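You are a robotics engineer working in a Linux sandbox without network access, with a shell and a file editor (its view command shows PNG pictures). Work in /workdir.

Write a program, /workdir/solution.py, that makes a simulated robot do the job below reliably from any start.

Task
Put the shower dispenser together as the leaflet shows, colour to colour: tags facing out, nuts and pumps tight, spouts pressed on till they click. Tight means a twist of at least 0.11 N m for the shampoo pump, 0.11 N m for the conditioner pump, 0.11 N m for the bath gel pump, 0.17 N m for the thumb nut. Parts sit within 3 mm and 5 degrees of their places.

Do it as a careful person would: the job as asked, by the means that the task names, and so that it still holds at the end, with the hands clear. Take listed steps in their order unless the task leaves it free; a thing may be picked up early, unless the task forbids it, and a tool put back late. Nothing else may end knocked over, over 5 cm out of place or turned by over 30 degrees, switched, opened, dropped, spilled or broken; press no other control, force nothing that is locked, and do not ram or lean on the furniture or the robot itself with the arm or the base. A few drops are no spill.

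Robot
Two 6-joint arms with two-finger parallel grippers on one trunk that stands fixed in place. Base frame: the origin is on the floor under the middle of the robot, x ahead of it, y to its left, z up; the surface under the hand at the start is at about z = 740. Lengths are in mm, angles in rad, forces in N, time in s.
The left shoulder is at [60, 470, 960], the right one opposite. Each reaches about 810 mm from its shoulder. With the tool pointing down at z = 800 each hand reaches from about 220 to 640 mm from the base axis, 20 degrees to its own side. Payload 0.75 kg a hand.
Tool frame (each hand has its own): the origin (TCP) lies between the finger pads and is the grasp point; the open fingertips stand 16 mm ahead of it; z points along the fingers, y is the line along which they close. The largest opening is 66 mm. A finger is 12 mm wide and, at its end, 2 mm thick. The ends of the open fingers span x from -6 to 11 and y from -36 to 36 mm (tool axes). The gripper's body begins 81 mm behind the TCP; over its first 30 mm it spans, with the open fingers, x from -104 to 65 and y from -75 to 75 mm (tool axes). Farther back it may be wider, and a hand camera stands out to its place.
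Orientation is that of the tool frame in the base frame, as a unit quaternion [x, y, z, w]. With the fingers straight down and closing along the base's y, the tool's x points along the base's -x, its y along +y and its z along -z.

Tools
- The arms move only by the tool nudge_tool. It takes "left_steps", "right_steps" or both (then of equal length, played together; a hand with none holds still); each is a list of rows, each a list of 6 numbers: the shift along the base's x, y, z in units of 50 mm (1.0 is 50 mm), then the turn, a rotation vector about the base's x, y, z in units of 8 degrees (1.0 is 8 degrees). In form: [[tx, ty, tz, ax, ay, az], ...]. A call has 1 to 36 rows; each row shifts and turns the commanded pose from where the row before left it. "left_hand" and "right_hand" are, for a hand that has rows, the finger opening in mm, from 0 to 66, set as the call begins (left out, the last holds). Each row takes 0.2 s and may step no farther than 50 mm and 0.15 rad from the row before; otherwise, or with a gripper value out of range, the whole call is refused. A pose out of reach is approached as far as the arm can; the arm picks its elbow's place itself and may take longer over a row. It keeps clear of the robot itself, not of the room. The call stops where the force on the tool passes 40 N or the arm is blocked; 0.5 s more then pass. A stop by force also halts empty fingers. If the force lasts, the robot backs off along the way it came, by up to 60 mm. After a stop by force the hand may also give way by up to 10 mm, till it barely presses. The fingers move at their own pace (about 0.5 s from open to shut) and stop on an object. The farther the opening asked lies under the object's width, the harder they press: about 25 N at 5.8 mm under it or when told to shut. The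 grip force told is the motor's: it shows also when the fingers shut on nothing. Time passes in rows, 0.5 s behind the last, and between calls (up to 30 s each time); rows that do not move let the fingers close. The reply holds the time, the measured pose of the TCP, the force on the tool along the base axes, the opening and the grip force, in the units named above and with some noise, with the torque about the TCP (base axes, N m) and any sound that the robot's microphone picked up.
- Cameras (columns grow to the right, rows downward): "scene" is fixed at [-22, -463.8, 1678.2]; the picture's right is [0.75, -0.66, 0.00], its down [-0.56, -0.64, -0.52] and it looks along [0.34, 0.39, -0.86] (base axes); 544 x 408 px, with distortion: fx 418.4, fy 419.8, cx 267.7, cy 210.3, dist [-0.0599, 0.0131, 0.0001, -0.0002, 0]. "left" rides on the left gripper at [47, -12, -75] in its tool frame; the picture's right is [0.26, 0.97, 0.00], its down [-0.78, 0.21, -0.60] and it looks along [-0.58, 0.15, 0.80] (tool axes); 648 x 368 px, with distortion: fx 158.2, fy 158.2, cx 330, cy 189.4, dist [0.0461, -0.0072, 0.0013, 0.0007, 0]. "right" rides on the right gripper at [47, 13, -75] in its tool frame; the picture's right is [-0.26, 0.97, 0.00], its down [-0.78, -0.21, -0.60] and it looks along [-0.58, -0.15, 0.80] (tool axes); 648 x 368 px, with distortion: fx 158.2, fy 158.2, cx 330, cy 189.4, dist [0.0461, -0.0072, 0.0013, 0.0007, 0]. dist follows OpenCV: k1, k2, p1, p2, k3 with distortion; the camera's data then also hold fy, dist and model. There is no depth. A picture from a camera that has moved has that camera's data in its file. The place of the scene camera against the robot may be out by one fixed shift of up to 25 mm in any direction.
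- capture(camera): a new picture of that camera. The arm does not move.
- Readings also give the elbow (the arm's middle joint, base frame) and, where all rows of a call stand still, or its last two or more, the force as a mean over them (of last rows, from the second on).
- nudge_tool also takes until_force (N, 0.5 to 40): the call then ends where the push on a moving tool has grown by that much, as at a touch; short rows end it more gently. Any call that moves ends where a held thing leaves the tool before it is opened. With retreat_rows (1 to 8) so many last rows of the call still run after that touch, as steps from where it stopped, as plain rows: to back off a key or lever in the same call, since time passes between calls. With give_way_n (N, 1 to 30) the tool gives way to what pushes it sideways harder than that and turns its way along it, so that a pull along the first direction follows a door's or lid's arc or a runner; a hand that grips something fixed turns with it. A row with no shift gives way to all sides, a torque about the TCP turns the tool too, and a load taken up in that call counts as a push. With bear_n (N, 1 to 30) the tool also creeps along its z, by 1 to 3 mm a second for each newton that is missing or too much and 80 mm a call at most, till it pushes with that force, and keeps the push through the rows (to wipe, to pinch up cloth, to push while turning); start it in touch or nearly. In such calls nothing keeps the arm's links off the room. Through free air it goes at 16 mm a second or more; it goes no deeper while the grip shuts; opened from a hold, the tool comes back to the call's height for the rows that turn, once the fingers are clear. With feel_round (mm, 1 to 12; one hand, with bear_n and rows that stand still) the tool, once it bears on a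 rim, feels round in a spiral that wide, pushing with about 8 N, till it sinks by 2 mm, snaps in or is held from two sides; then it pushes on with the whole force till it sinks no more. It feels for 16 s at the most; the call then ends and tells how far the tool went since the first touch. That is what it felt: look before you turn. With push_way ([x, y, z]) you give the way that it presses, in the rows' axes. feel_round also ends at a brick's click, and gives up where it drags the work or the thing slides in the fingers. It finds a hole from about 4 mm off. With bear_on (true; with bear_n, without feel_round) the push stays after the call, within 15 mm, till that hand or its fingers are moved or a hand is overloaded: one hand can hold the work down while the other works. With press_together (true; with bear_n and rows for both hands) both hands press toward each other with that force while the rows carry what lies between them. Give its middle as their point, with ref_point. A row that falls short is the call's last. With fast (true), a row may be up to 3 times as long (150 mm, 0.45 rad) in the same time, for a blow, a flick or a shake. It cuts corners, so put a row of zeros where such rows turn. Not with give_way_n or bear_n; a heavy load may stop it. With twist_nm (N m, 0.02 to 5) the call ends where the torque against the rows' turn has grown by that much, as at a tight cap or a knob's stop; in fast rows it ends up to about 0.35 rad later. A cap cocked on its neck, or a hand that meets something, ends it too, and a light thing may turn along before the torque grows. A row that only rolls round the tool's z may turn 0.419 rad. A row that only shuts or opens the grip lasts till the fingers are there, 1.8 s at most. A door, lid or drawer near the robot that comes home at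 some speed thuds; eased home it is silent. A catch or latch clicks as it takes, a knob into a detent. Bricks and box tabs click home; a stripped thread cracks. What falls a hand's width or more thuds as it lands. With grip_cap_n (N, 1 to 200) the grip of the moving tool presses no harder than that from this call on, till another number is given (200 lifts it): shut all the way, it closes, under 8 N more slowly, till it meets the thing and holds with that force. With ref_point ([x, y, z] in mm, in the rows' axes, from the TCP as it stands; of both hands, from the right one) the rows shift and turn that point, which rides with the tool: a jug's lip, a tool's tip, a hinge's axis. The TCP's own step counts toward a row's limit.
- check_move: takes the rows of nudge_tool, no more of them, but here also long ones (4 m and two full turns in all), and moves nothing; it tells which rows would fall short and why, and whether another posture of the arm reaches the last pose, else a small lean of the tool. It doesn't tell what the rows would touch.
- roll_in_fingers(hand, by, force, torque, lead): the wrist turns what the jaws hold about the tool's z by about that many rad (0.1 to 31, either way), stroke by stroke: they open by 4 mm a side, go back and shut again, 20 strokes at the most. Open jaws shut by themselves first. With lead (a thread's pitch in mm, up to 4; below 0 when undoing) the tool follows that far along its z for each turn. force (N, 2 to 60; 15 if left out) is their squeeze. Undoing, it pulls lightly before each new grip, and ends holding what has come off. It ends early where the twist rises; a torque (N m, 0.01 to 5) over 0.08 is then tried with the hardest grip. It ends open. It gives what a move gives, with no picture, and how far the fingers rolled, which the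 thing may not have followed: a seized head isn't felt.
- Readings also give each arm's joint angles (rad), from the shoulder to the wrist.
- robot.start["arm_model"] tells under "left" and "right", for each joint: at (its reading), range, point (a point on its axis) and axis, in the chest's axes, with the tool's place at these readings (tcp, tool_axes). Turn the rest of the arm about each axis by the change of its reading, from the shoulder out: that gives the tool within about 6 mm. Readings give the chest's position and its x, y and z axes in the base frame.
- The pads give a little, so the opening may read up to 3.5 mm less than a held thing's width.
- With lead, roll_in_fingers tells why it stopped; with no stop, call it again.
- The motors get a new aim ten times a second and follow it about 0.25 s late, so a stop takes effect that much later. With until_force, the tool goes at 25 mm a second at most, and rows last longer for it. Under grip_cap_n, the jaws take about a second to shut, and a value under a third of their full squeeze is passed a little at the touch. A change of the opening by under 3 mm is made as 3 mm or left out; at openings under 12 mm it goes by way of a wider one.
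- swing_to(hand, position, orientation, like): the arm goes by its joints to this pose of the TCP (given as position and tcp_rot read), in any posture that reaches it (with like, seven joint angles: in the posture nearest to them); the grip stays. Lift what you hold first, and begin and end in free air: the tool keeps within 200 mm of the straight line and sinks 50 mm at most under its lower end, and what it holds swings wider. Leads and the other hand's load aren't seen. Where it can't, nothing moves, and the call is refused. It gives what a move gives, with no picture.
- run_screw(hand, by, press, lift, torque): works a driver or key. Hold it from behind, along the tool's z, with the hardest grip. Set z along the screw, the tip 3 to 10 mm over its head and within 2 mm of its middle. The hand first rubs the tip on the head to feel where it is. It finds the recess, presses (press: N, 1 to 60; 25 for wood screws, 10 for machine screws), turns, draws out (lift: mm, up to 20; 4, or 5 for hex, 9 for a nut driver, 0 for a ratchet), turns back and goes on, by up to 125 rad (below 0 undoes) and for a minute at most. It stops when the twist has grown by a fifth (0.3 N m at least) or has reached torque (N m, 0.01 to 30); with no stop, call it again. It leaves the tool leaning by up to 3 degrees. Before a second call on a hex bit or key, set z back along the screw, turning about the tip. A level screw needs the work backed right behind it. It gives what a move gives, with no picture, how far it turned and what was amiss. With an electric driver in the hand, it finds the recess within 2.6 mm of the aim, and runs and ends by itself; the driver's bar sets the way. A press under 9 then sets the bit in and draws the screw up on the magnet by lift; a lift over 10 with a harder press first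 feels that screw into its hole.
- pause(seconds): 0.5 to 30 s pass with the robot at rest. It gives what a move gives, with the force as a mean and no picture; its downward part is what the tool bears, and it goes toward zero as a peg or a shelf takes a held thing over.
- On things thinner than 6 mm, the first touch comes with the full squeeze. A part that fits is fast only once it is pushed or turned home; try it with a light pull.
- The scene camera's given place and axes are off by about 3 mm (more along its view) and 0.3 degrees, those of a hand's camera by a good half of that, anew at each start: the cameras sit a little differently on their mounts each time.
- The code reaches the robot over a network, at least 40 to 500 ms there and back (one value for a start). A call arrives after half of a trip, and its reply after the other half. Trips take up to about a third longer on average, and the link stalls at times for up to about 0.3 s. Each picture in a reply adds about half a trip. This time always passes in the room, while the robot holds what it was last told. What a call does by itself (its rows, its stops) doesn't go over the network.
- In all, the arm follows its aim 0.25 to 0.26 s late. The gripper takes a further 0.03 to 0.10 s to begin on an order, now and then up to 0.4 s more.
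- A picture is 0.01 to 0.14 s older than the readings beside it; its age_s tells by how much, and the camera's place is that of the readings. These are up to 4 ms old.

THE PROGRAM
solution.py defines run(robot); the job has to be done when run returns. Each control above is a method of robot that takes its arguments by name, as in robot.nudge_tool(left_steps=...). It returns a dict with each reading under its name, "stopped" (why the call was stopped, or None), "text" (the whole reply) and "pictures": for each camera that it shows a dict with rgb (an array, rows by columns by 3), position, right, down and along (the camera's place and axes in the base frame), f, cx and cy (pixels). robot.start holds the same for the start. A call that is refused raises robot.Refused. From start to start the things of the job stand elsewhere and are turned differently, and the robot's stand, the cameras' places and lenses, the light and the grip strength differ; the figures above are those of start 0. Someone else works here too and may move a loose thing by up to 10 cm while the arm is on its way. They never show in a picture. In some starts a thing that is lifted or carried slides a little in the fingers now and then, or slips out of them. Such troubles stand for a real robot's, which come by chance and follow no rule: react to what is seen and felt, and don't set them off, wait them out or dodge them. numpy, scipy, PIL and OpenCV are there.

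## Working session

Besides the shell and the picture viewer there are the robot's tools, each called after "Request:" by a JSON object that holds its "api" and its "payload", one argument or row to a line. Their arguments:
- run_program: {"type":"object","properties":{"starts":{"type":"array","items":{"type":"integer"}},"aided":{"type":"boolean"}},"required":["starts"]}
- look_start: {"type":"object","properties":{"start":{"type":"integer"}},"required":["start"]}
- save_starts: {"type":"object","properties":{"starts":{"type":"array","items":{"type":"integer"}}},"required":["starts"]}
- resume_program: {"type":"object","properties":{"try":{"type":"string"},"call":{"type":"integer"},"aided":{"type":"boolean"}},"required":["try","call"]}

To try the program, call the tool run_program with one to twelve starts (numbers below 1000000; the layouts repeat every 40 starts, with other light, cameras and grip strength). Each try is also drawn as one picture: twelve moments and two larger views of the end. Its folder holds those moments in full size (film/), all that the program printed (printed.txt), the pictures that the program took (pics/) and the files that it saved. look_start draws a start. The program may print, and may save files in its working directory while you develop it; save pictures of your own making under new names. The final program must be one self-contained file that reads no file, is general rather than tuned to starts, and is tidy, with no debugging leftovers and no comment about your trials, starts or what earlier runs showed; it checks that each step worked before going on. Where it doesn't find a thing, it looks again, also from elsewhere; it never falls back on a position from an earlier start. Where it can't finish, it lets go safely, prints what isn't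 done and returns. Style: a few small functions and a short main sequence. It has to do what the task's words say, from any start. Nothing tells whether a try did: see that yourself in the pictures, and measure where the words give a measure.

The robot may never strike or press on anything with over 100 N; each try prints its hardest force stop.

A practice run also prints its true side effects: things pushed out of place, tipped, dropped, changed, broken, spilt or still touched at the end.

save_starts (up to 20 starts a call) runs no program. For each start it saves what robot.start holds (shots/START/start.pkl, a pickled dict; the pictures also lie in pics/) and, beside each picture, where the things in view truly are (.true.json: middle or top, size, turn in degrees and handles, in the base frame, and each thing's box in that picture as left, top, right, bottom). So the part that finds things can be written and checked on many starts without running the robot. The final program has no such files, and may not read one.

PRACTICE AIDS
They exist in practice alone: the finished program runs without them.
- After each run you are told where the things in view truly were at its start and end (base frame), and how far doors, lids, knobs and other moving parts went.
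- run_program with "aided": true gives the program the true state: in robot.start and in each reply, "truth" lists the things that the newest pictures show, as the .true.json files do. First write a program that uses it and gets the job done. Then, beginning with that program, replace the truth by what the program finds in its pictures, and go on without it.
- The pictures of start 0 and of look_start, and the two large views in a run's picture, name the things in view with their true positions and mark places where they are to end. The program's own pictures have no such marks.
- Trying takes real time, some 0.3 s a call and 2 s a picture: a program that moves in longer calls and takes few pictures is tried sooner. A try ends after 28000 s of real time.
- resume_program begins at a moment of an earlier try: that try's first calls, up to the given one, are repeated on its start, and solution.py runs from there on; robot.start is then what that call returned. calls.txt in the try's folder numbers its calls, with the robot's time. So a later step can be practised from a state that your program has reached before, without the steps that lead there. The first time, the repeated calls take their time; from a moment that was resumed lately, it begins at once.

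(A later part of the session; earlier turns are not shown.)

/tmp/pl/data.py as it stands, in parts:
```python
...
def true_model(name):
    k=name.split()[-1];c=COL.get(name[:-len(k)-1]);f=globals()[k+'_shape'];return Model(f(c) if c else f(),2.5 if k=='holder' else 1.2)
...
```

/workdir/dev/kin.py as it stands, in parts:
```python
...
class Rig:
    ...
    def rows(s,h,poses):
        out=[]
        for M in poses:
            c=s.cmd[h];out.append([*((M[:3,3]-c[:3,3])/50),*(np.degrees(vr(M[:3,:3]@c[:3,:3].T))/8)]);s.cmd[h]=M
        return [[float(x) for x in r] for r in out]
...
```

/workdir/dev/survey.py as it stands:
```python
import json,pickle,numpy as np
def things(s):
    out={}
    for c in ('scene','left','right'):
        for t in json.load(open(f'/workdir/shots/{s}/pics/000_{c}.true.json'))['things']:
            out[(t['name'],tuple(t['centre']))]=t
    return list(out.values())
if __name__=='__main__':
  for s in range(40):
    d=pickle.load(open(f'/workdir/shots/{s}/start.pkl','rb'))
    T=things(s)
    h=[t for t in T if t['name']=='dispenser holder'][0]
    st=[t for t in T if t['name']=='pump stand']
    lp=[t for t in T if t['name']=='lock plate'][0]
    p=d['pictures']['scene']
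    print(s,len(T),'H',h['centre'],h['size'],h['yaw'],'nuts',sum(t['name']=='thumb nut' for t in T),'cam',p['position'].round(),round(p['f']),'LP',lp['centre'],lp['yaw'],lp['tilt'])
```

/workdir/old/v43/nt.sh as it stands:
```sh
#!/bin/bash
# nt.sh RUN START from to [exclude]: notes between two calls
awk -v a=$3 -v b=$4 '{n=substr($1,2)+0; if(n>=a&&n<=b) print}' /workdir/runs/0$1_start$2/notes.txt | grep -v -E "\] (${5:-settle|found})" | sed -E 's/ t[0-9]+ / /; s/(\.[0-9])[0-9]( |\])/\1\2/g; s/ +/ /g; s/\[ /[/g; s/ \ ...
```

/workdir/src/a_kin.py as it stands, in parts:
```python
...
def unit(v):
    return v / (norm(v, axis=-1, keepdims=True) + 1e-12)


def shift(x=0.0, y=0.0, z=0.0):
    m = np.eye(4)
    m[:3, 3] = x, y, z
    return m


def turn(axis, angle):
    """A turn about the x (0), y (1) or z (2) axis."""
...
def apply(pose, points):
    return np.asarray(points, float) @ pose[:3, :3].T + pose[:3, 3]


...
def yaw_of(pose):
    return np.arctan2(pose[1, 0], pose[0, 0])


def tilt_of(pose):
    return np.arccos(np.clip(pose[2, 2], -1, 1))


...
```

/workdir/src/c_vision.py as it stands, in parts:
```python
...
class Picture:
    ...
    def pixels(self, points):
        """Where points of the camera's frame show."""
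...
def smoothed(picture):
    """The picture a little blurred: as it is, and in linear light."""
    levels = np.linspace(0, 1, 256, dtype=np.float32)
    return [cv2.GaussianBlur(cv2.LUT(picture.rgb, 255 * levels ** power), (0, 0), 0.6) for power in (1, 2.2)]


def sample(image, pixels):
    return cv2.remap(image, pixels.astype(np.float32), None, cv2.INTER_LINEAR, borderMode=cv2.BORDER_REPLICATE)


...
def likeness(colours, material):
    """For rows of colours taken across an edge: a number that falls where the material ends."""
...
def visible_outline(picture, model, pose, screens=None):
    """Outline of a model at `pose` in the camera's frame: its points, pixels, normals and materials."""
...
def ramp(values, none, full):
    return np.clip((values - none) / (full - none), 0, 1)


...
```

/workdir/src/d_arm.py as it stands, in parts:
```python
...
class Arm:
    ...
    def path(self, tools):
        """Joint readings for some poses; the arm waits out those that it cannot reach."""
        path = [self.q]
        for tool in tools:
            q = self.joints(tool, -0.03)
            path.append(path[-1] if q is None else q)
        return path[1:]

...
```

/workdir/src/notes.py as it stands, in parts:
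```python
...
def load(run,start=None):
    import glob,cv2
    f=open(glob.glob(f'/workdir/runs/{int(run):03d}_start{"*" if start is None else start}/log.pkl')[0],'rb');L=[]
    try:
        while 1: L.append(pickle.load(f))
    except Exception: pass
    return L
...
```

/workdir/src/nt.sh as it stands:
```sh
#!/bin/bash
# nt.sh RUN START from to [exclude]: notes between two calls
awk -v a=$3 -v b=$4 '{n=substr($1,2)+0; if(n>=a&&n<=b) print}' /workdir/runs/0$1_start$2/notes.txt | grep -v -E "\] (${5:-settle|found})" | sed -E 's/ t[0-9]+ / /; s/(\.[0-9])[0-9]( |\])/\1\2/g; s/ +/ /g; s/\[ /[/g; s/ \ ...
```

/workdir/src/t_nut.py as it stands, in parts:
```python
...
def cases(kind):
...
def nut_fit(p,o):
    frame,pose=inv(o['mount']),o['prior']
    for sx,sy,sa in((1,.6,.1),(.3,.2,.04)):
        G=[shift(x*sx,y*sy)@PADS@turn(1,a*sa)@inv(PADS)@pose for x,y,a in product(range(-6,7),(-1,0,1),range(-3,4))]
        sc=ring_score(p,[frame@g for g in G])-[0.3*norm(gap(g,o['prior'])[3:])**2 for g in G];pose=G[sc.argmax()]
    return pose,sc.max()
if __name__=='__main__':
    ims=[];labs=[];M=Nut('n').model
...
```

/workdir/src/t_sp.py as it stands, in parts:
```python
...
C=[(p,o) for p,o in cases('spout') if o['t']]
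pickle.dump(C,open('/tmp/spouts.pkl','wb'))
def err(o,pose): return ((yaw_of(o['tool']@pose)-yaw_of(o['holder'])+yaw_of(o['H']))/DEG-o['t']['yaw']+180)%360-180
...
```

View /workdir/view/a.png

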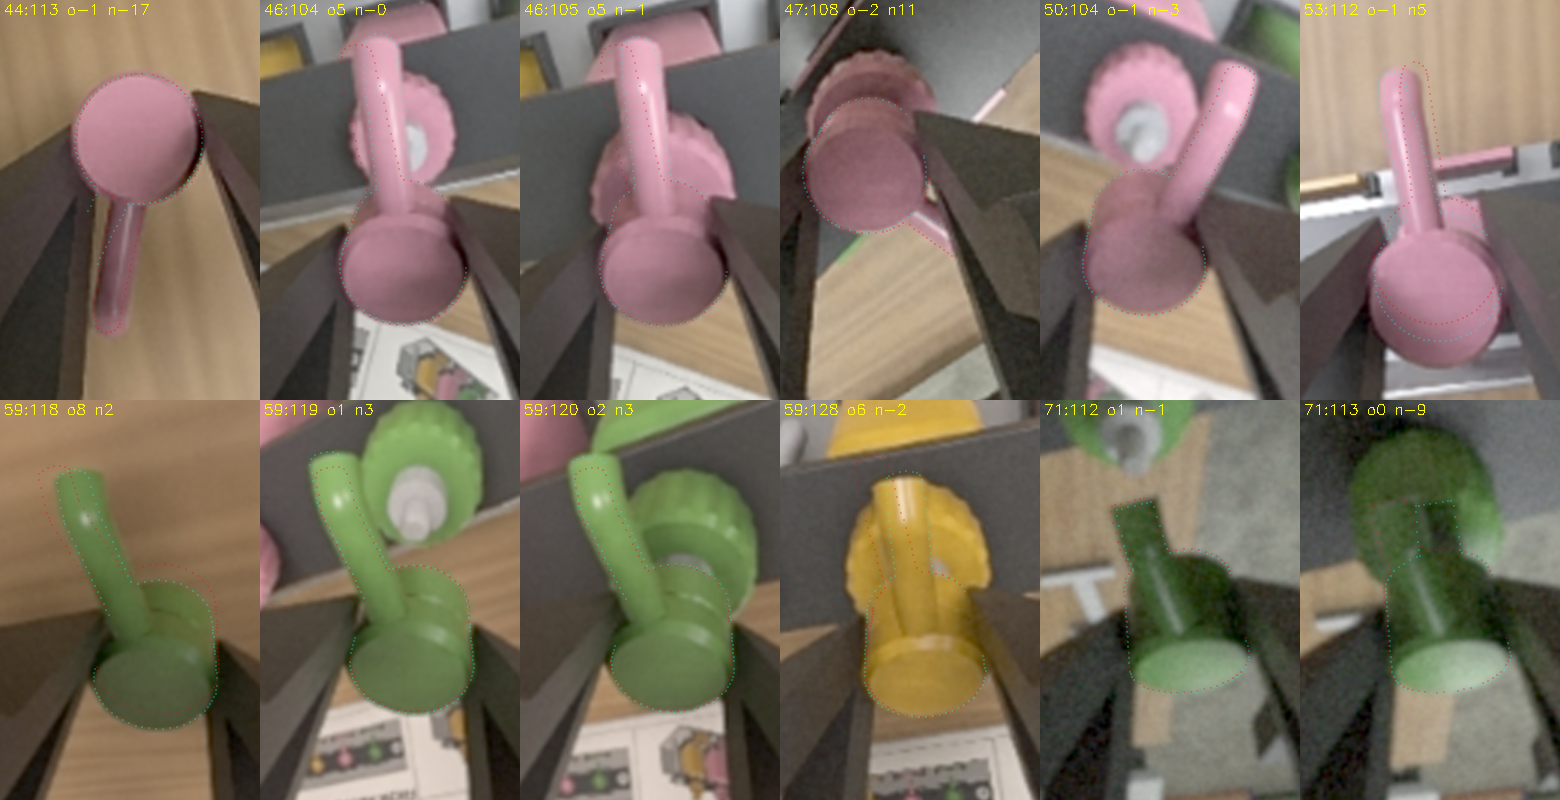

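```bash
cd /workdir/src; export OMP_NUM_THREADS=1; cat > t_sp2.py <<'E'
from t_nut import *
import time,os
C=pickle.load(open('/tmp/spouts.pkl','rb'))
def err(o,pose): return ((yaw_of(o['tool']@pose)-yaw_of(o['holder'])+yaw_of(o['H']))/DEG-o['t']['yaw']+180)%360-180
def contrast(p,model,poses,K):
    pts,uv,n,mat=visible_outline(p,model,poses[0])
    P=np.array(poses).transpose(0,2,1)
    uv=p.pixels(pts@P[:,:3,:3]+P[:,3:,:3])
    c=np.stack([sample(smoothed(p)[0],uv+s*K['d']*n) for s in(-3,-1,1)],-2)
    ch=np.tanh(norm(np.diff(np.log(c+10),axis=-2),axis=-1)/K['cap'])
    own=1
    if mat[0] in HUE:
        like=likeness(c,mat[0])[...,K['at']];own=ramp(like/np.percentile(like[0],75),*K['own'])
    return (own*ch[...,1]-K['k']*ch[...,0]).mean(1)
def dense(p,o,K,S):
    frame,model=inv(o['mount']),true_model(o['name']);prior=o['prior'];S=np.array(S)
    def pose(x): return shift(*x[:3])@PADS@turn(1,x[3])@inv(PADS)@prior@turn(2,x[4])
    rng=np.random.default_rng(0);top=np.zeros((30,5))
    for k in range(14):
        X=np.r_[top,np.repeat(top,12,0)+rng.standard_cauchy((360,5))*0.6*0.8**k]
        sc=contrast(p,model,[frame@pose(x*S) for x in X],K)-K['pen']*norm(X,axis=1)
        top=X[np.argsort(-sc)[:30]]
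    return pose(top[0]*S),sc.max()
K0=dict(d=1,cap=.2,own=(.3,.65),at=0,k=.3,pen=.02)
def spread(o):
    z=o['t']['centre'][2];return [2,.4,2,.15,.15 if z<900 else .07 if z>930 else .035]
if __name__=='__main__':
  T=np.array([o['t']['tilt'] for p,o in C])
  def rep(name,poses):
    e=np.array([err(o,q) for (p,o),q in zip(C,poses)]);t=np.array([tilt_of(o['tool']@q)/DEG for (p,o),q in zip(C,poses)])-T
    print(name,'yaw',np.sqrt((e**2).mean()).round(2),np.sort(abs(e))[-5:].round(1),'tilt',np.sqrt((t**2).mean()).round(2),np.sort(abs(t))[-5:].round(),[f"{C[i][1]['s']}:{C[i][1]['pic']}" for i in np.argsort(abs(e))[-3:]],flush=True)
  if not os.path.exists('/tmp/nuts.pkl'): pickle.dump([(p,o,nut_fit(p,o)[0]) for p,o in cases('nut')],open('/tmp/nuts.pkl','wb'))
  N=pickle.load(open('/tmp/nuts.pkl','rb'))
  for k in eval(sys.argv[1]):
    K={**K0,**k};R=[dense(p,o,K,spread(o)) for p,o in C];rep(k,[r[0] for r in R])
    R2=[dense(p,o,K,[2,.4,.7,.03,0]) for p,o,q in N]
    e=np.array([norm(np.subtract(*[p.pixels(apply(inv(o['mount'])@x,[[0,0,11.6]])) for x in(q,r[0])])) for (p,o,q),r in zip(N,R2)])
    print('   scores',np.sort([r[1] for r in R])[[0,1,2,5,30]].round(2),'nut px',np.median(e).round(1),np.sort(e)[-6:].round(1),[f"{N[i][1]['s']}:{N[i][1]['pic']}" for i in np.argsort(e)[-3:]],np.sort([r[1] for r in R2])[[0,1,2,5,18]].round(2),flush=True)
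E
python3 t_sp2.py "[{}]"; python3 t_sp2.py "[dict(at=1),dict(k=0),dict(k=.6),dict(cap=.35)]" & python3 t_sp2.py "[dict(d=1.4),dict(d=1.4,cap=.35,k=.6),dict(pen=.01),dict(own=(.1,.4))]"; wait
```

```text
{} yaw 1.6 [3.  3.1 3.1 4.5 4.6] tilt 3.8 [ 6.  8.  8.  9. 14.] ['47:103', '71:108', '59:129']
   scores [0.38 0.4  0.53 0.57 0.67] nut px 1.1 [ 1.7  2.2  2.3  2.4  7.9 10.1] ['47:70', '71:74', '71:64'] [0.57 0.6  0.61 0.62 0.68]
{'d': 1.4} yaw 2.17 [4.4 4.5 4.5 4.7 5.7] tilt 4.32 [ 9.  9. 11. 15. 15.] ['59:122', '47:105', '47:103']
{'at': 1} yaw 1.66 [3.  3.2 4.  4.2 4.3] tilt 5.29 [11. 13. 14. 16. 18.] ['59:119', '59:120', '59:118']
   scores [0.42 0.44 0.55 0.62 0.7 ] nut px 1.2 [2.1 2.1 2.3 2.5 7.2 9.5] ['47:70', '71:74', '71:64'] [0.61 0.62 0.64 0.66 0.7 ]
   scores [0.36 0.41 0.42 0.52 0.64] nut px 1.1 [ 1.7  2.2  2.3  2.4  7.9 10.1] ['47:70', '71:74', '71:64'] [0.57 0.6  0.61 0.62 0.68]
{'d': 1.4, 'cap': 0.35, 'k': 0.6} yaw 2.16 [4.  4.3 4.8 4.8 6. ] tilt 4.67 [ 9.  9. 13. 14. 19.] ['47:108', '59:124', '47:106']
{'k': 0} yaw 1.68 [2.9 3.  3.  4.5 6.2] tilt 2.81 [6. 6. 7. 7. 9.] ['59:118', '59:129', '44:113']
   scores [0.26 0.28 0.34 0.42 0.5 ] nut px 1.3 [ 2.5  2.6  3.7  7.7  9.5 13.6] ['71:74', '71:64', '59:86'] [0.37 0.39 0.4  0.41 0.46]
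   scores [0.52 0.59 0.71 0.77 0.87] nut px 1.1 [1.7 1.9 2.4 7.1 8.  9.6] ['59:86', '71:74', '71:64'] [0.79 0.81 0.83 0.84 0.9 ]
{'pen': 0.01} yaw 2.19 [ 3.6  3.7  3.7  5.5 10.4] tilt 4.86 [ 9. 12. 13. 14. 18.] ['71:108', '47:103', '59:129']
{'k': 0.6} yaw 2.26 [ 3.7  3.8  4.   4.5 10.6] tilt 4.37 [ 8.  8. 12. 13. 13.] ['59:122', '71:107', '59:129']
   scores [0.4  0.45 0.53 0.6  0.68] nut px 1.2 [ 2.   2.3  2.3  2.3  7.9 10.1] ['47:71', '71:74', '71:64'] [0.6  0.62 0.63 0.64 0.69]
   scores [0.25 0.3  0.35 0.41 0.49] nut px 1.1 [ 2.3  2.3  2.7  8.  10.1 13.3] ['71:74', '71:64', '59:86'] [0.37 0.37 0.38 0.41 0.46]
{'own': (0.1, 0.4)} yaw 1.58 [2.9 2.9 3.2 3.9 4.5] tilt 2.92 [ 5.  6.  6.  8. 10.] ['59:119', '71:108', '71:107']
{'cap': 0.35} yaw 1.59 [3.  3.  3.3 3.4 4. ] tilt 3.29 [ 6.  7.  8. 10. 10.] ['47:106', '59:129', '59:118']
   scores [0.59 0.6  0.6  0.62 0.69] nut px 1.1 [ 1.7  2.2  2.3  2.4  7.9 10.1] ['47:70', '71:74', '71:64'] [0.57 0.6  0.61 0.62 0.68]
   scores [0.31 0.41 0.45 0.48 0.6 ] nut px 1.2 [ 1.8  1.8  2.2  2.3  7.8 10. ] ['47:70', '71:74', '71:64'] [0.5  0.51 0.51 0.53 0.61]
```

```bash
cd /workdir/src; export OMP_NUM_THREADS=1; cat > t_sp3.py <<'E'
from t_sp2 import *
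K=dict(d=1,cap=.25,own=(.1,.4),at=0,k=.2,pen=.02);rows={}
for p,o in C:
    q=dense(p,o,K,spread(o))[0];g=inv(o['prior']);eye=apply(g,o['mount'][:3,3])-[0,0,15]
    key=(o['s'],o['name'][:4]);rows.setdefault(key,[round(np.arcsin(unit(eye)[2])/DEG),round(np.arctan2(eye[0],-eye[1])/DEG)]).append(f"{err(o,q):+.1f}/{err(o,o['post']):+.0f}")
for k,v in sorted(rows.items(),key=lambda kv:kv[1][0]): print(*k,*v[:7])
E
python3 t_sp3.py; grep -h -B3 placed ../runs/043*/notes.txt | grep -A1 snap | grep -o "yaw [-0-9]*" | cut -c4- | tr '\n' ' '
```

```text
71 sham 28 -8 -2.0/-0 +1.0/+1 -0.3/+0
71 cond 37 -49 -1.2/-1 -1.3/+0 +0.5/+0
59 sham 47 -30 +2.7/+8 +3.4/+1 +2.6/+2
46 sham 51 -12 +1.3/+1 +2.7/-1 -0.8/+1 -0.8/+0
50 bath 51 -14 -1.1/-1 +0.4/+0 -0.5/+0
50 cond 52 26 -0.2/+2 -0.9/-1 -0.9/-1
59 bath 52 -13 -0.4/+2 +0.4/+1 +1.1/+6 +2.4/+7
44 sham 59 -14 +1.3/-0 -2.0/-1 -0.8/-1 -1.0/-1
46 cond 59 -15 -0.4/-1 -0.1/+5 -0.3/+5
46 bath 68 178 -0.8/+1 +0.3/-1 -0.8/-1
47 cond 68 119 +0.6/+0 -1.8/-2 -1.6/-3 -2.5/-2
47 bath 69 -22 +2.9/-1 +0.1/+1 +1.4/+2
53 sham 75 16 +2.0/+2
71 bath 76 109 +0.6/+1 -0.1/-0 +0.0/-0
44 cond 77 73 +0.4/-1 +0.1/+2 +1.1/+2
50 sham 80 160 +1.5/+3 -0.0/+3 +1.4/+3
47 sham 82 157 +2.7/+2 +2.3/+1 +1.9/+2
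53 cond 82 -98 +1.7/+1 +1.2/+0 +1.4/-2 +1.3/-3 +1.1/-2
59 cond 82 123 +1.8/+1 -0.9/+1 +0.6/+2
44 bath 83 75 +0.2/-2 -0.6/-2 -2.2/-3
 3  -2  3  0  -7  2  1  1  -1  -4  1  -1  -1  1  -9  1  0  -1 
```

```bash
cd /workdir/src; export OMP_NUM_THREADS=1; for k in "nut" "pump" "tag" "refill" "plate"; do echo -n "$k: "; grep -h "\] seat .*$k" ../runs/04[0-3]*/notes.txt | sed -E "s/.*$k ([0-9.]+).*/\1/" | sort -n | head -30 | tr '\n' ' '; echo; done; cat stock.py; cat /tmp/stocklist | tr '\n' ' '; ./nt.sh 43 59 0 2000 | grep -m1 -B22 -A3 TROUBLE | cut -c1-110
```

```text
nut: 0.00 0.00 0.04 0.09 0.10 0.12 0.12 0.13 0.13 0.14 0.15 0.17 0.23 0.24 0.28 0.29 0.29 0.30 0.33 0.34 0.35 0.37 0.38 0.38 0.39 0.39 0.40 0.40 0.42 0.45 
pump: 0.00 0.17 0.20 0.32 0.42 0.43 0.51 0.55 0.56 0.57 0.58 0.59 0.61 0.61 0.63 0.63 0.64 0.64 0.65 0.66 0.67 0.67 0.69 0.69 0.69 0.71 0.75 0.79 0.82 0.85 
tag: 0.42 0.46 0.52 0.58 0.59 0.59 0.60 0.60 0.60 0.62 0.62 0.62 0.62 0.62 0.63 0.63 0.63 0.63 0.64 0.67 0.68 0.68 0.68 0.68 0.68 0.69 0.70 0.71 0.72 0.76 
refill: 0.62 0.68 0.69 0.70 0.74 0.78 0.79 0.80 0.80 0.82 0.85 0.85 0.86 0.86 0.87 0.88 0.88 0.88 0.89 0.89 0.90 0.90 0.90 0.90 0.91 0.91 0.91 0.91 0.91 0.92 
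plate: 0.41 0.43 0.46 0.47 0.50 0.52 0.55 0.55 0.55 0.56 0.60 0.62 0.63 0.66 0.69 0.74 
# stock.py RUN_START...: find_things anew on the logged survey pictures, against the truth
from data import *
from ck import *
import survey,time
def pictures(run,s,b):
    out=[]
    for r in notes.pics(notes.load(run,s)):
        if r['cam']=='scene' or r['n']>int(cks(run,s)[0].split('_')[-1][:-4]): continue
        p=Picture(notes.pic(r));a=[a for a in b.arms if a.side==r['cam']][0];p.arm=a;p.q=inverse(a.side,p.given@inv(a.mount));p.opening=r['r'][a.side+'_gripper_width']
        p.screens=[(fingers(round(p.opening)),inv(b.calibration.mount(a)))];out.append(p)
    return out
if __name__=='__main__':
  for a in sys.argv[1:]:
    run,s=map(int,a.split('_'));b=ck(run,s,0);P=pictures(run,s,b);notes.STATE['f']=open(f'/tmp/stock{s}.txt','w');T=survey.things(s%40);t0=time.time()
    h=[t for t in T if 'holder' in t['name']][0];C=on_table(*h['centre'][:2],h['yaw']*DEG)@inv(b.calibration.holder())
    loose=[t for t in b.things if t.seat is None and t is not b.plate_rest];b.plate_rest.pose=None
    for t in loose: t.pose=None;t.not_at=[]
    find_things(b,[p for p in P if p.opening<20],loose);o=[]
    for t in loose:
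        c=[x for x in T if x['name']==t.name];k=t.name.split()[-1]
        if t.pose is None: o.append(t.name+'?')
        elif c and k in notes.OFF:
            e=min(norm(apply(C@t.pose,notes.OFF[k])[:2]-x['centre'][:2]) for x in c)
            if e>14: o.append(f'{t.name} {e:.0f}')
    print(a,o,round(time.time()-t0),flush=True)
39_12 39_16 39_42 39_43 39_46 39_48 39_84 39_90 40_61 40_64 40_67 40_68 40_72 40_75 40_76 40_77 40_79 41_47 41_51 41_53 41_55 41_57 41_65 41_70 41_73 41_80 41_99 42_16 42_32 42_35 42_39 42_9 [151 p42] remoteness 0.0 3.38
[151 p42] ===== bath gel tag real 454
[154 p43] locate bath gel tag 0.6 63 [5.1 0.0 0.7 -0.4 -2.8 2.1] TRUE [-11.4 -4.8 -1.4] yaw -1 tilt 0
[154 p43] ink -1 0.32
[154 p43] chose bath gel tag left 2.5 5 [370.1 -42.3 748.] 8.0 0
[156 p44] locate bath gel tag 0.8 91 [-1.0 -1.4 -0.2 0.0 -2.8 -1.0] TRUE [-13. -3.1 -1.1] yaw 0 tilt 0
[160 p44] grasp 5 3.5 27.8 [-0.0 1.4 -0.3 -0.3 -0.0 0.0]
[162 p45] in hand bath gel tag 0.8 75 [0.0 -0.3 0.0 0.0 0.0 -0.3]
[164 p46] in hand bath gel tag 0.9 83 [0.3 -0.2 0.0 0.0 0.0 -0.1]
[164 p46] learn 0.4 181 before [-0.4 3.5 0.5 -0.1 -0.1 0.5] holder [422.3 29.6 -94.8]
[164 p46] hover TRUE [-13.9 0.5 -1.4] yaw -0 tilt 0
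[169 p46] sink [0.3 -0.9 15.2 -0.1 -0.0 -0.0]
[170 p46] raked 0.7 [1.6 -1.3 15.0 0.2 -0.0 -0.1]
[171 p46] sink [0.5 -1.8 14.8 -0.0 -0.1 -0.2]
[172 p46] raked 1 [2.7 -3.6 15.0 -0.1 -0.0 -0.5]
[173 p46] sink [1.9 -2.3 14.9 -0.4 -0.2 0.0]
[174 p46] raked 1.3 [0.3 -4.1 14.7 0.0 -0.0 -0.3]
[175 p46] sink [-0.1 -2.3 15.0 -0.3 -0.4 -0.0]
[176 p46] raked 0.7 [0.6 -2.5 14.7 0.1 -0.0 -0.3]
[177 p46] sink [0.3 -1.0 14.9 -0.1 -0.3 -0.0]
[178 p46] raked 1.7 [2.7 -3.1 14.4 0.3 0.0 -0.2]
[179 p46] sink [0.5 -0.9 14.9 -0.3 -0.4 -0.4]
[179 p46] TROUBLE the bath gel tag does not go in
[180 p46] chose bath gel tag left 0.7 5.0 [369.8 -41.1 748.] 8.0 0
[182 p47] in hand bath gel tag 0.9 84 [0.0 -0.1 -0. 0.0 0.0 0.2]
[182 p47] learn 0.5 205 before [-4.9 -0.0 -0.2 -0.0 -0.0 0.0] holder [422.7 28.2 -94.8]
```

```bash
cd /workdir/src; export OMP_NUM_THREADS=1; ./nt.sh 43 59 60 260 "settle|found|pull|sink|raked|grasp|in hand|chose|ink|set down" | cut -c1-125 | head -40; cat ../runs/043*/notes.txt | grep "\] learn" | awk '{n=substr($1,2)+0; if(n>70) print int($5*20)/20}' | sort -n | uniq -c | tr '\n' ' '
```

```text
[61 p28] locate conditioner refill 0.9 144 [0.8 -0.5 -1.8 -0.0 -0.5 -4.0] TRUE [-11.3 6. 0.6] yaw 90 tilt 0
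[74 p30] locate shampoo pump 0.8 212 [2.0 -1.1 -1.7 2.1 -2.3 0.3] TRUE [-9.8 5.3 -4.6] yaw 91 tilt 83
[90 p32] locate bath gel pump 0.9 226 [-5.7 -10.6 -0.2 0.3 3.8 3.8] TRUE [-7.9 8.4 -1.2] yaw 87 tilt 83
[92 p33] locate bath gel pump 0.9 225 [0.3 0.0 -0.2 0.0 -0.0 0.1] TRUE [-7.7 8. -1.] yaw 90 tilt 83
[105 p35] locate thumb nut 0.9 67 [-4.0 -14.2 0.3 -0.0 0.0 -0.] TRUE [-10.7 6.7 0.4] yaw 89 tilt 0
[108 p36] locate thumb nut 0.0 1 [-12. 20.9 -0. 0. 0. 14.3] TRUE [-61.4 12.1 0.4] yaw 102 tilt 0
[115 p39] locate thumb nut 0.9 70 [0.3 -1.0 -0.1 -0. 0.0 -0.] TRUE [-11.8 5.5 0.2] yaw 102 tilt 0
[126 p40] drag holder right [25. -0.6 27.1] [-125.9 -0.0 0. 0. 0. -9.2]
[129 p41] learn 0.6 183 before [0.1 1.6 0.7 -0.2 0.4 -0.0] holder [547.1 27.1 -85.1]
[151 p42] learn 0.9 692 before [0.6 0.2 -0.0 0.1 0.1 0.2] holder [422.5 28.5 -94.7]
[151 p42] remoteness 0.0 3.38
[151 p42] ===== bath gel tag real 454
[154 p43] locate bath gel tag 0.6 63 [5.1 0.0 0.7 -0.4 -2.8 2.1] TRUE [-11.4 -4.8 -1.4] yaw -1 tilt 0
[156 p44] locate bath gel tag 0.8 91 [-1.0 -1.4 -0.2 0.0 -2.8 -1.0] TRUE [-13. -3.1 -1.1] yaw 0 tilt 0
[164 p46] learn 0.4 181 before [-0.4 3.5 0.5 -0.1 -0.1 0.5] holder [422.3 29.6 -94.8]
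[164 p46] hover TRUE [-13.9 0.5 -1.4] yaw -0 tilt 0
[179 p46] TROUBLE the bath gel tag does not go in
[182 p47] learn 0.5 205 before [-4.9 -0.0 -0.2 -0.0 -0.0 0.0] holder [422.7 28.2 -94.8]
[182 p47] hover TRUE [-10.5 0.5 -0.5] yaw 0 tilt 1
[199 p47] TROUBLE the bath gel tag does not go in
[202 p48] learn 0.6 243 before [-5.5 -0.0 0.1 -0.0 -0.0 0.0] holder [423.2 25.9 -94.8]
[202 p48] hover TRUE [-7.5 0. -0.8] yaw 1 tilt 3
[219 p48] TROUBLE the bath gel tag does not go in
[222 p49] learn 0.9 362 before [-6.1 0.0 -0.1 0.1 -0.2 -0.1] holder [424. 22.5 -94.7]
[222 p49] hover TRUE [-1.5 -0.5 -0.8] yaw 0 tilt 3
[240 p49] TROUBLE the bath gel tag does not go in
[243 p50] learn 0.9 379 before [-0.8 -0.3 0.4 0.2 -0.1 0.0] holder [424.3 21.8 -94.7]
[243 p50] hover TRUE [-1.7 0.6 -0.2] yaw 1 tilt 11
      1 0.4       8 0.45       4 0.5      14 0.55      39 0.6      55 0.65      57 0.7      85 0.75      44 0.8      25 0.85      28 0.9       9 0.95       1 1 
```

```bash
cd /workdir/src; export OMP_NUM_THREADS=1; ./nt.sh 43 59 0 40 | grep -v "learn 0.[0-9] [0-9]* before \[-*0.[0-9]* -*0.[0-9]* -*0.[0-9]* -*0.[0-9]* -*0.[0-9]* -*0.[0-9]*\]" | cut -c1-125 | head -24;  ./nt.sh 43 59 222 262 | cut -c1-100; grep -h "hover TRUE" ../runs/043*/notes.txt | python3 -c "
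import sys,re,numpy as np
a=np.array([[float(x) for x in l.split('TRUE [')[1].split(']')[0].split()] for l in sys.stdin]);print(len(a),np.percentile(np.hypot(a[:,0],a[:,1]),[50,75,90,95]))"
```

```text
[3 p0] sight holder 0.8 576 [545.1 30.4 727.3 0.7 -0.4 -85.6]
[5 p1] learn 0.7 289 before [-1.1 1.5 -0.8 -0.0 -0.0 -0.0] holder [545.1 30.4 -85.6]
[5 p1] sight holder 0.8 781 [561.8 25.5 741.8 4.6 -0.9 -89.7]
[5 p1] learn 0.8 782 before [0.0 -0.0 -1.8 -3.4 -2.3 0.0] holder [543.9 13.4 -88.5]
[7 p2] learn 0.8 302 before [-0.8 -0.2 1.7 -0.0 0.0 0.0] holder [544.3 12.8 -88.6]
[7 p2] learn 0.8 933 before [1.9 -1.2 -0.0 -0.7 -0.4 0.0] holder [543.4 14.5 -86.5]
[9 p3] learn 0.9 1001 before [-0. 2.0 0.6 -0.0 -0.3 0.1] holder [543.0 14.8 -85.6]
[11 p4] learn 0.7 287 before [0.5 -0.1 -1.1 -0.0 -0.0 -0.0] holder [542.9 14.7 -85.7]
[18 p7] learn 0.7 291 before [0.4 0.6 -1.6 -0.0 0.4 -0.0] holder [542.9 15.6 -85.5]
[18 p7] holder unseen 0.4 406 958
[20 p8] sight holder 0.4 331 [567.7 -15.7 747.7 3.6 -3.6 -82.8]
[22 p9] sight holder 0.8 748 [563.6 30.9 742.9 3.0 -2.5 -83.9]
[22 p9] learn 0.8 748 before [0.0 -0.1 -2.8 -3.5 -0.1 0.] holder [548.0 26.6 -85.8]
[24 p10] learn 0.9 903 before [0.4 2.1 -1.4 0.1 -0.1 -0.4] holder [546.4 27.1 -84.9]
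[26 p11] learn 0.8 900 before [2.2 0.7 0. 0.3 -0.3 -0.1] holder [547.3 27.6 -84.6]
[28 p12] learn 0.9 952 before [0.2 1.1 -0.2 0.1 -0.0 0.1] holder [547.2 27.4 -84.7]
[30 p13] learn 0.8 850 before [-1.7 -0.6 -0.1 0.2 0.0 0.0] holder [547.1 27.2 -84.8]
[32 p14] learn 0.8 656 before [-0.4 -1.8 -0.0 -0.1 0.2 0.0] holder [547.4 27.4 -85.]
[222 p49] in hand bath gel tag 0.8 78 [-0.0 -0.0 0.0 -0.0 0.0 0.2]
[222 p49] learn 0.9 362 before [-6.1 0.0 -0.1 0.1 -0.2 -0.1] holder [424. 22.5 -94.7]
[222 p49] hover TRUE [-1.5 -0.5 -0.8] yaw 0 tilt 3
[230 p49] sink [0.4 -0.0 11.2 -0.2 -0.1 0.3]
[231 p49] raked 0.7 [0.4 -0.5 10.3 0.5 -0.0 0.0]
[232 p49] sink [0.3 0. 10.5 -0.0 -0.3 0.1]
[233 p49] raked 1 [0.3 -1.5 10.1 0.1 -0.1 -0.0]
[234 p49] sink [0.2 -0.3 10.4 -0.3 -0.4 -0.0]
[235 p49] raked 1.3 [0.6 -1.5 9.7 0.1 -0.1 -0.1]
[236 p49] sink [0.1 0.2 10.3 -0.2 -0.3 -0.1]
[237 p49] raked 0.7 [0.7 -0.7 9.6 0.3 -0.1 -0.4]
[238 p49] sink [0.8 -0.4 10.0 -0.3 -0.2 0.0]
[239 p49] raked 1.7 [1.6 -2.8 9.3 0.2 0.0 0.0]
[240 p49] sink [0.3 -0.9 9.8 -0.3 -0.4 0.0]
[240 p49] TROUBLE the bath gel tag does not go in
[241 p49] chose bath gel tag left 0.7 5.0 [371.6 -48.3 748.] 8.2 0
[243 p50] in hand bath gel tag 0.6 55 [0.1 -0.1 0.0 0.0 0.0 0.3]
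[243 p50] learn 0.9 379 before [-0.8 -0.3 0.4 0.2 -0.1 0.0] holder [424.3 21.8 -94.7]
[243 p50] hover TRUE [-1.7 0.6 -0.2] yaw 1 tilt 11
[250 p50] sink [1.1 -0.3 10.1 -0.2 -0.2 0.2]
[251 p50] raked 0.7 [1.0 0.0 10. 0.3 0.0 0.0]
[252 p50] sink [0.6 -0.0 9.9 0.2 -0.1 -0.1]
[253 p50] raked 1 [0.3 -1.6 8.7 0.2 -0.1 -0.0]
[254 p50] sink [0.3 -0.8 9.1 -0.4 -0.2 -0.1]
[255 p50] raked 1.3 [0.2 -3.5 7.7 0.1 -0.0 -0.0]
[256 p50] sink [0.2 -2.0 8.1 -0.2 -0.4 -0.2]
[257 p50] raked 0.7 [0.3 -1.5 7.8 0.1 -0.0 -0.2]
[258 p50] sink [0.6 -1.4 7.8 -0.0 -0.3 0.0]
[259 p50] raked 1.7 [0.3 -4.3 5.7 0.2 -0.0 -0.0]
[260 p50] sink [0.1 0. 5.1 0.1 -0.1 -0.0]
[262 p50] placed TRUE [2.3 -0.1 6.] yaw 1 tilt 14
136 [0.91374648 1.73130697 3.16363102 4.13296371]
```

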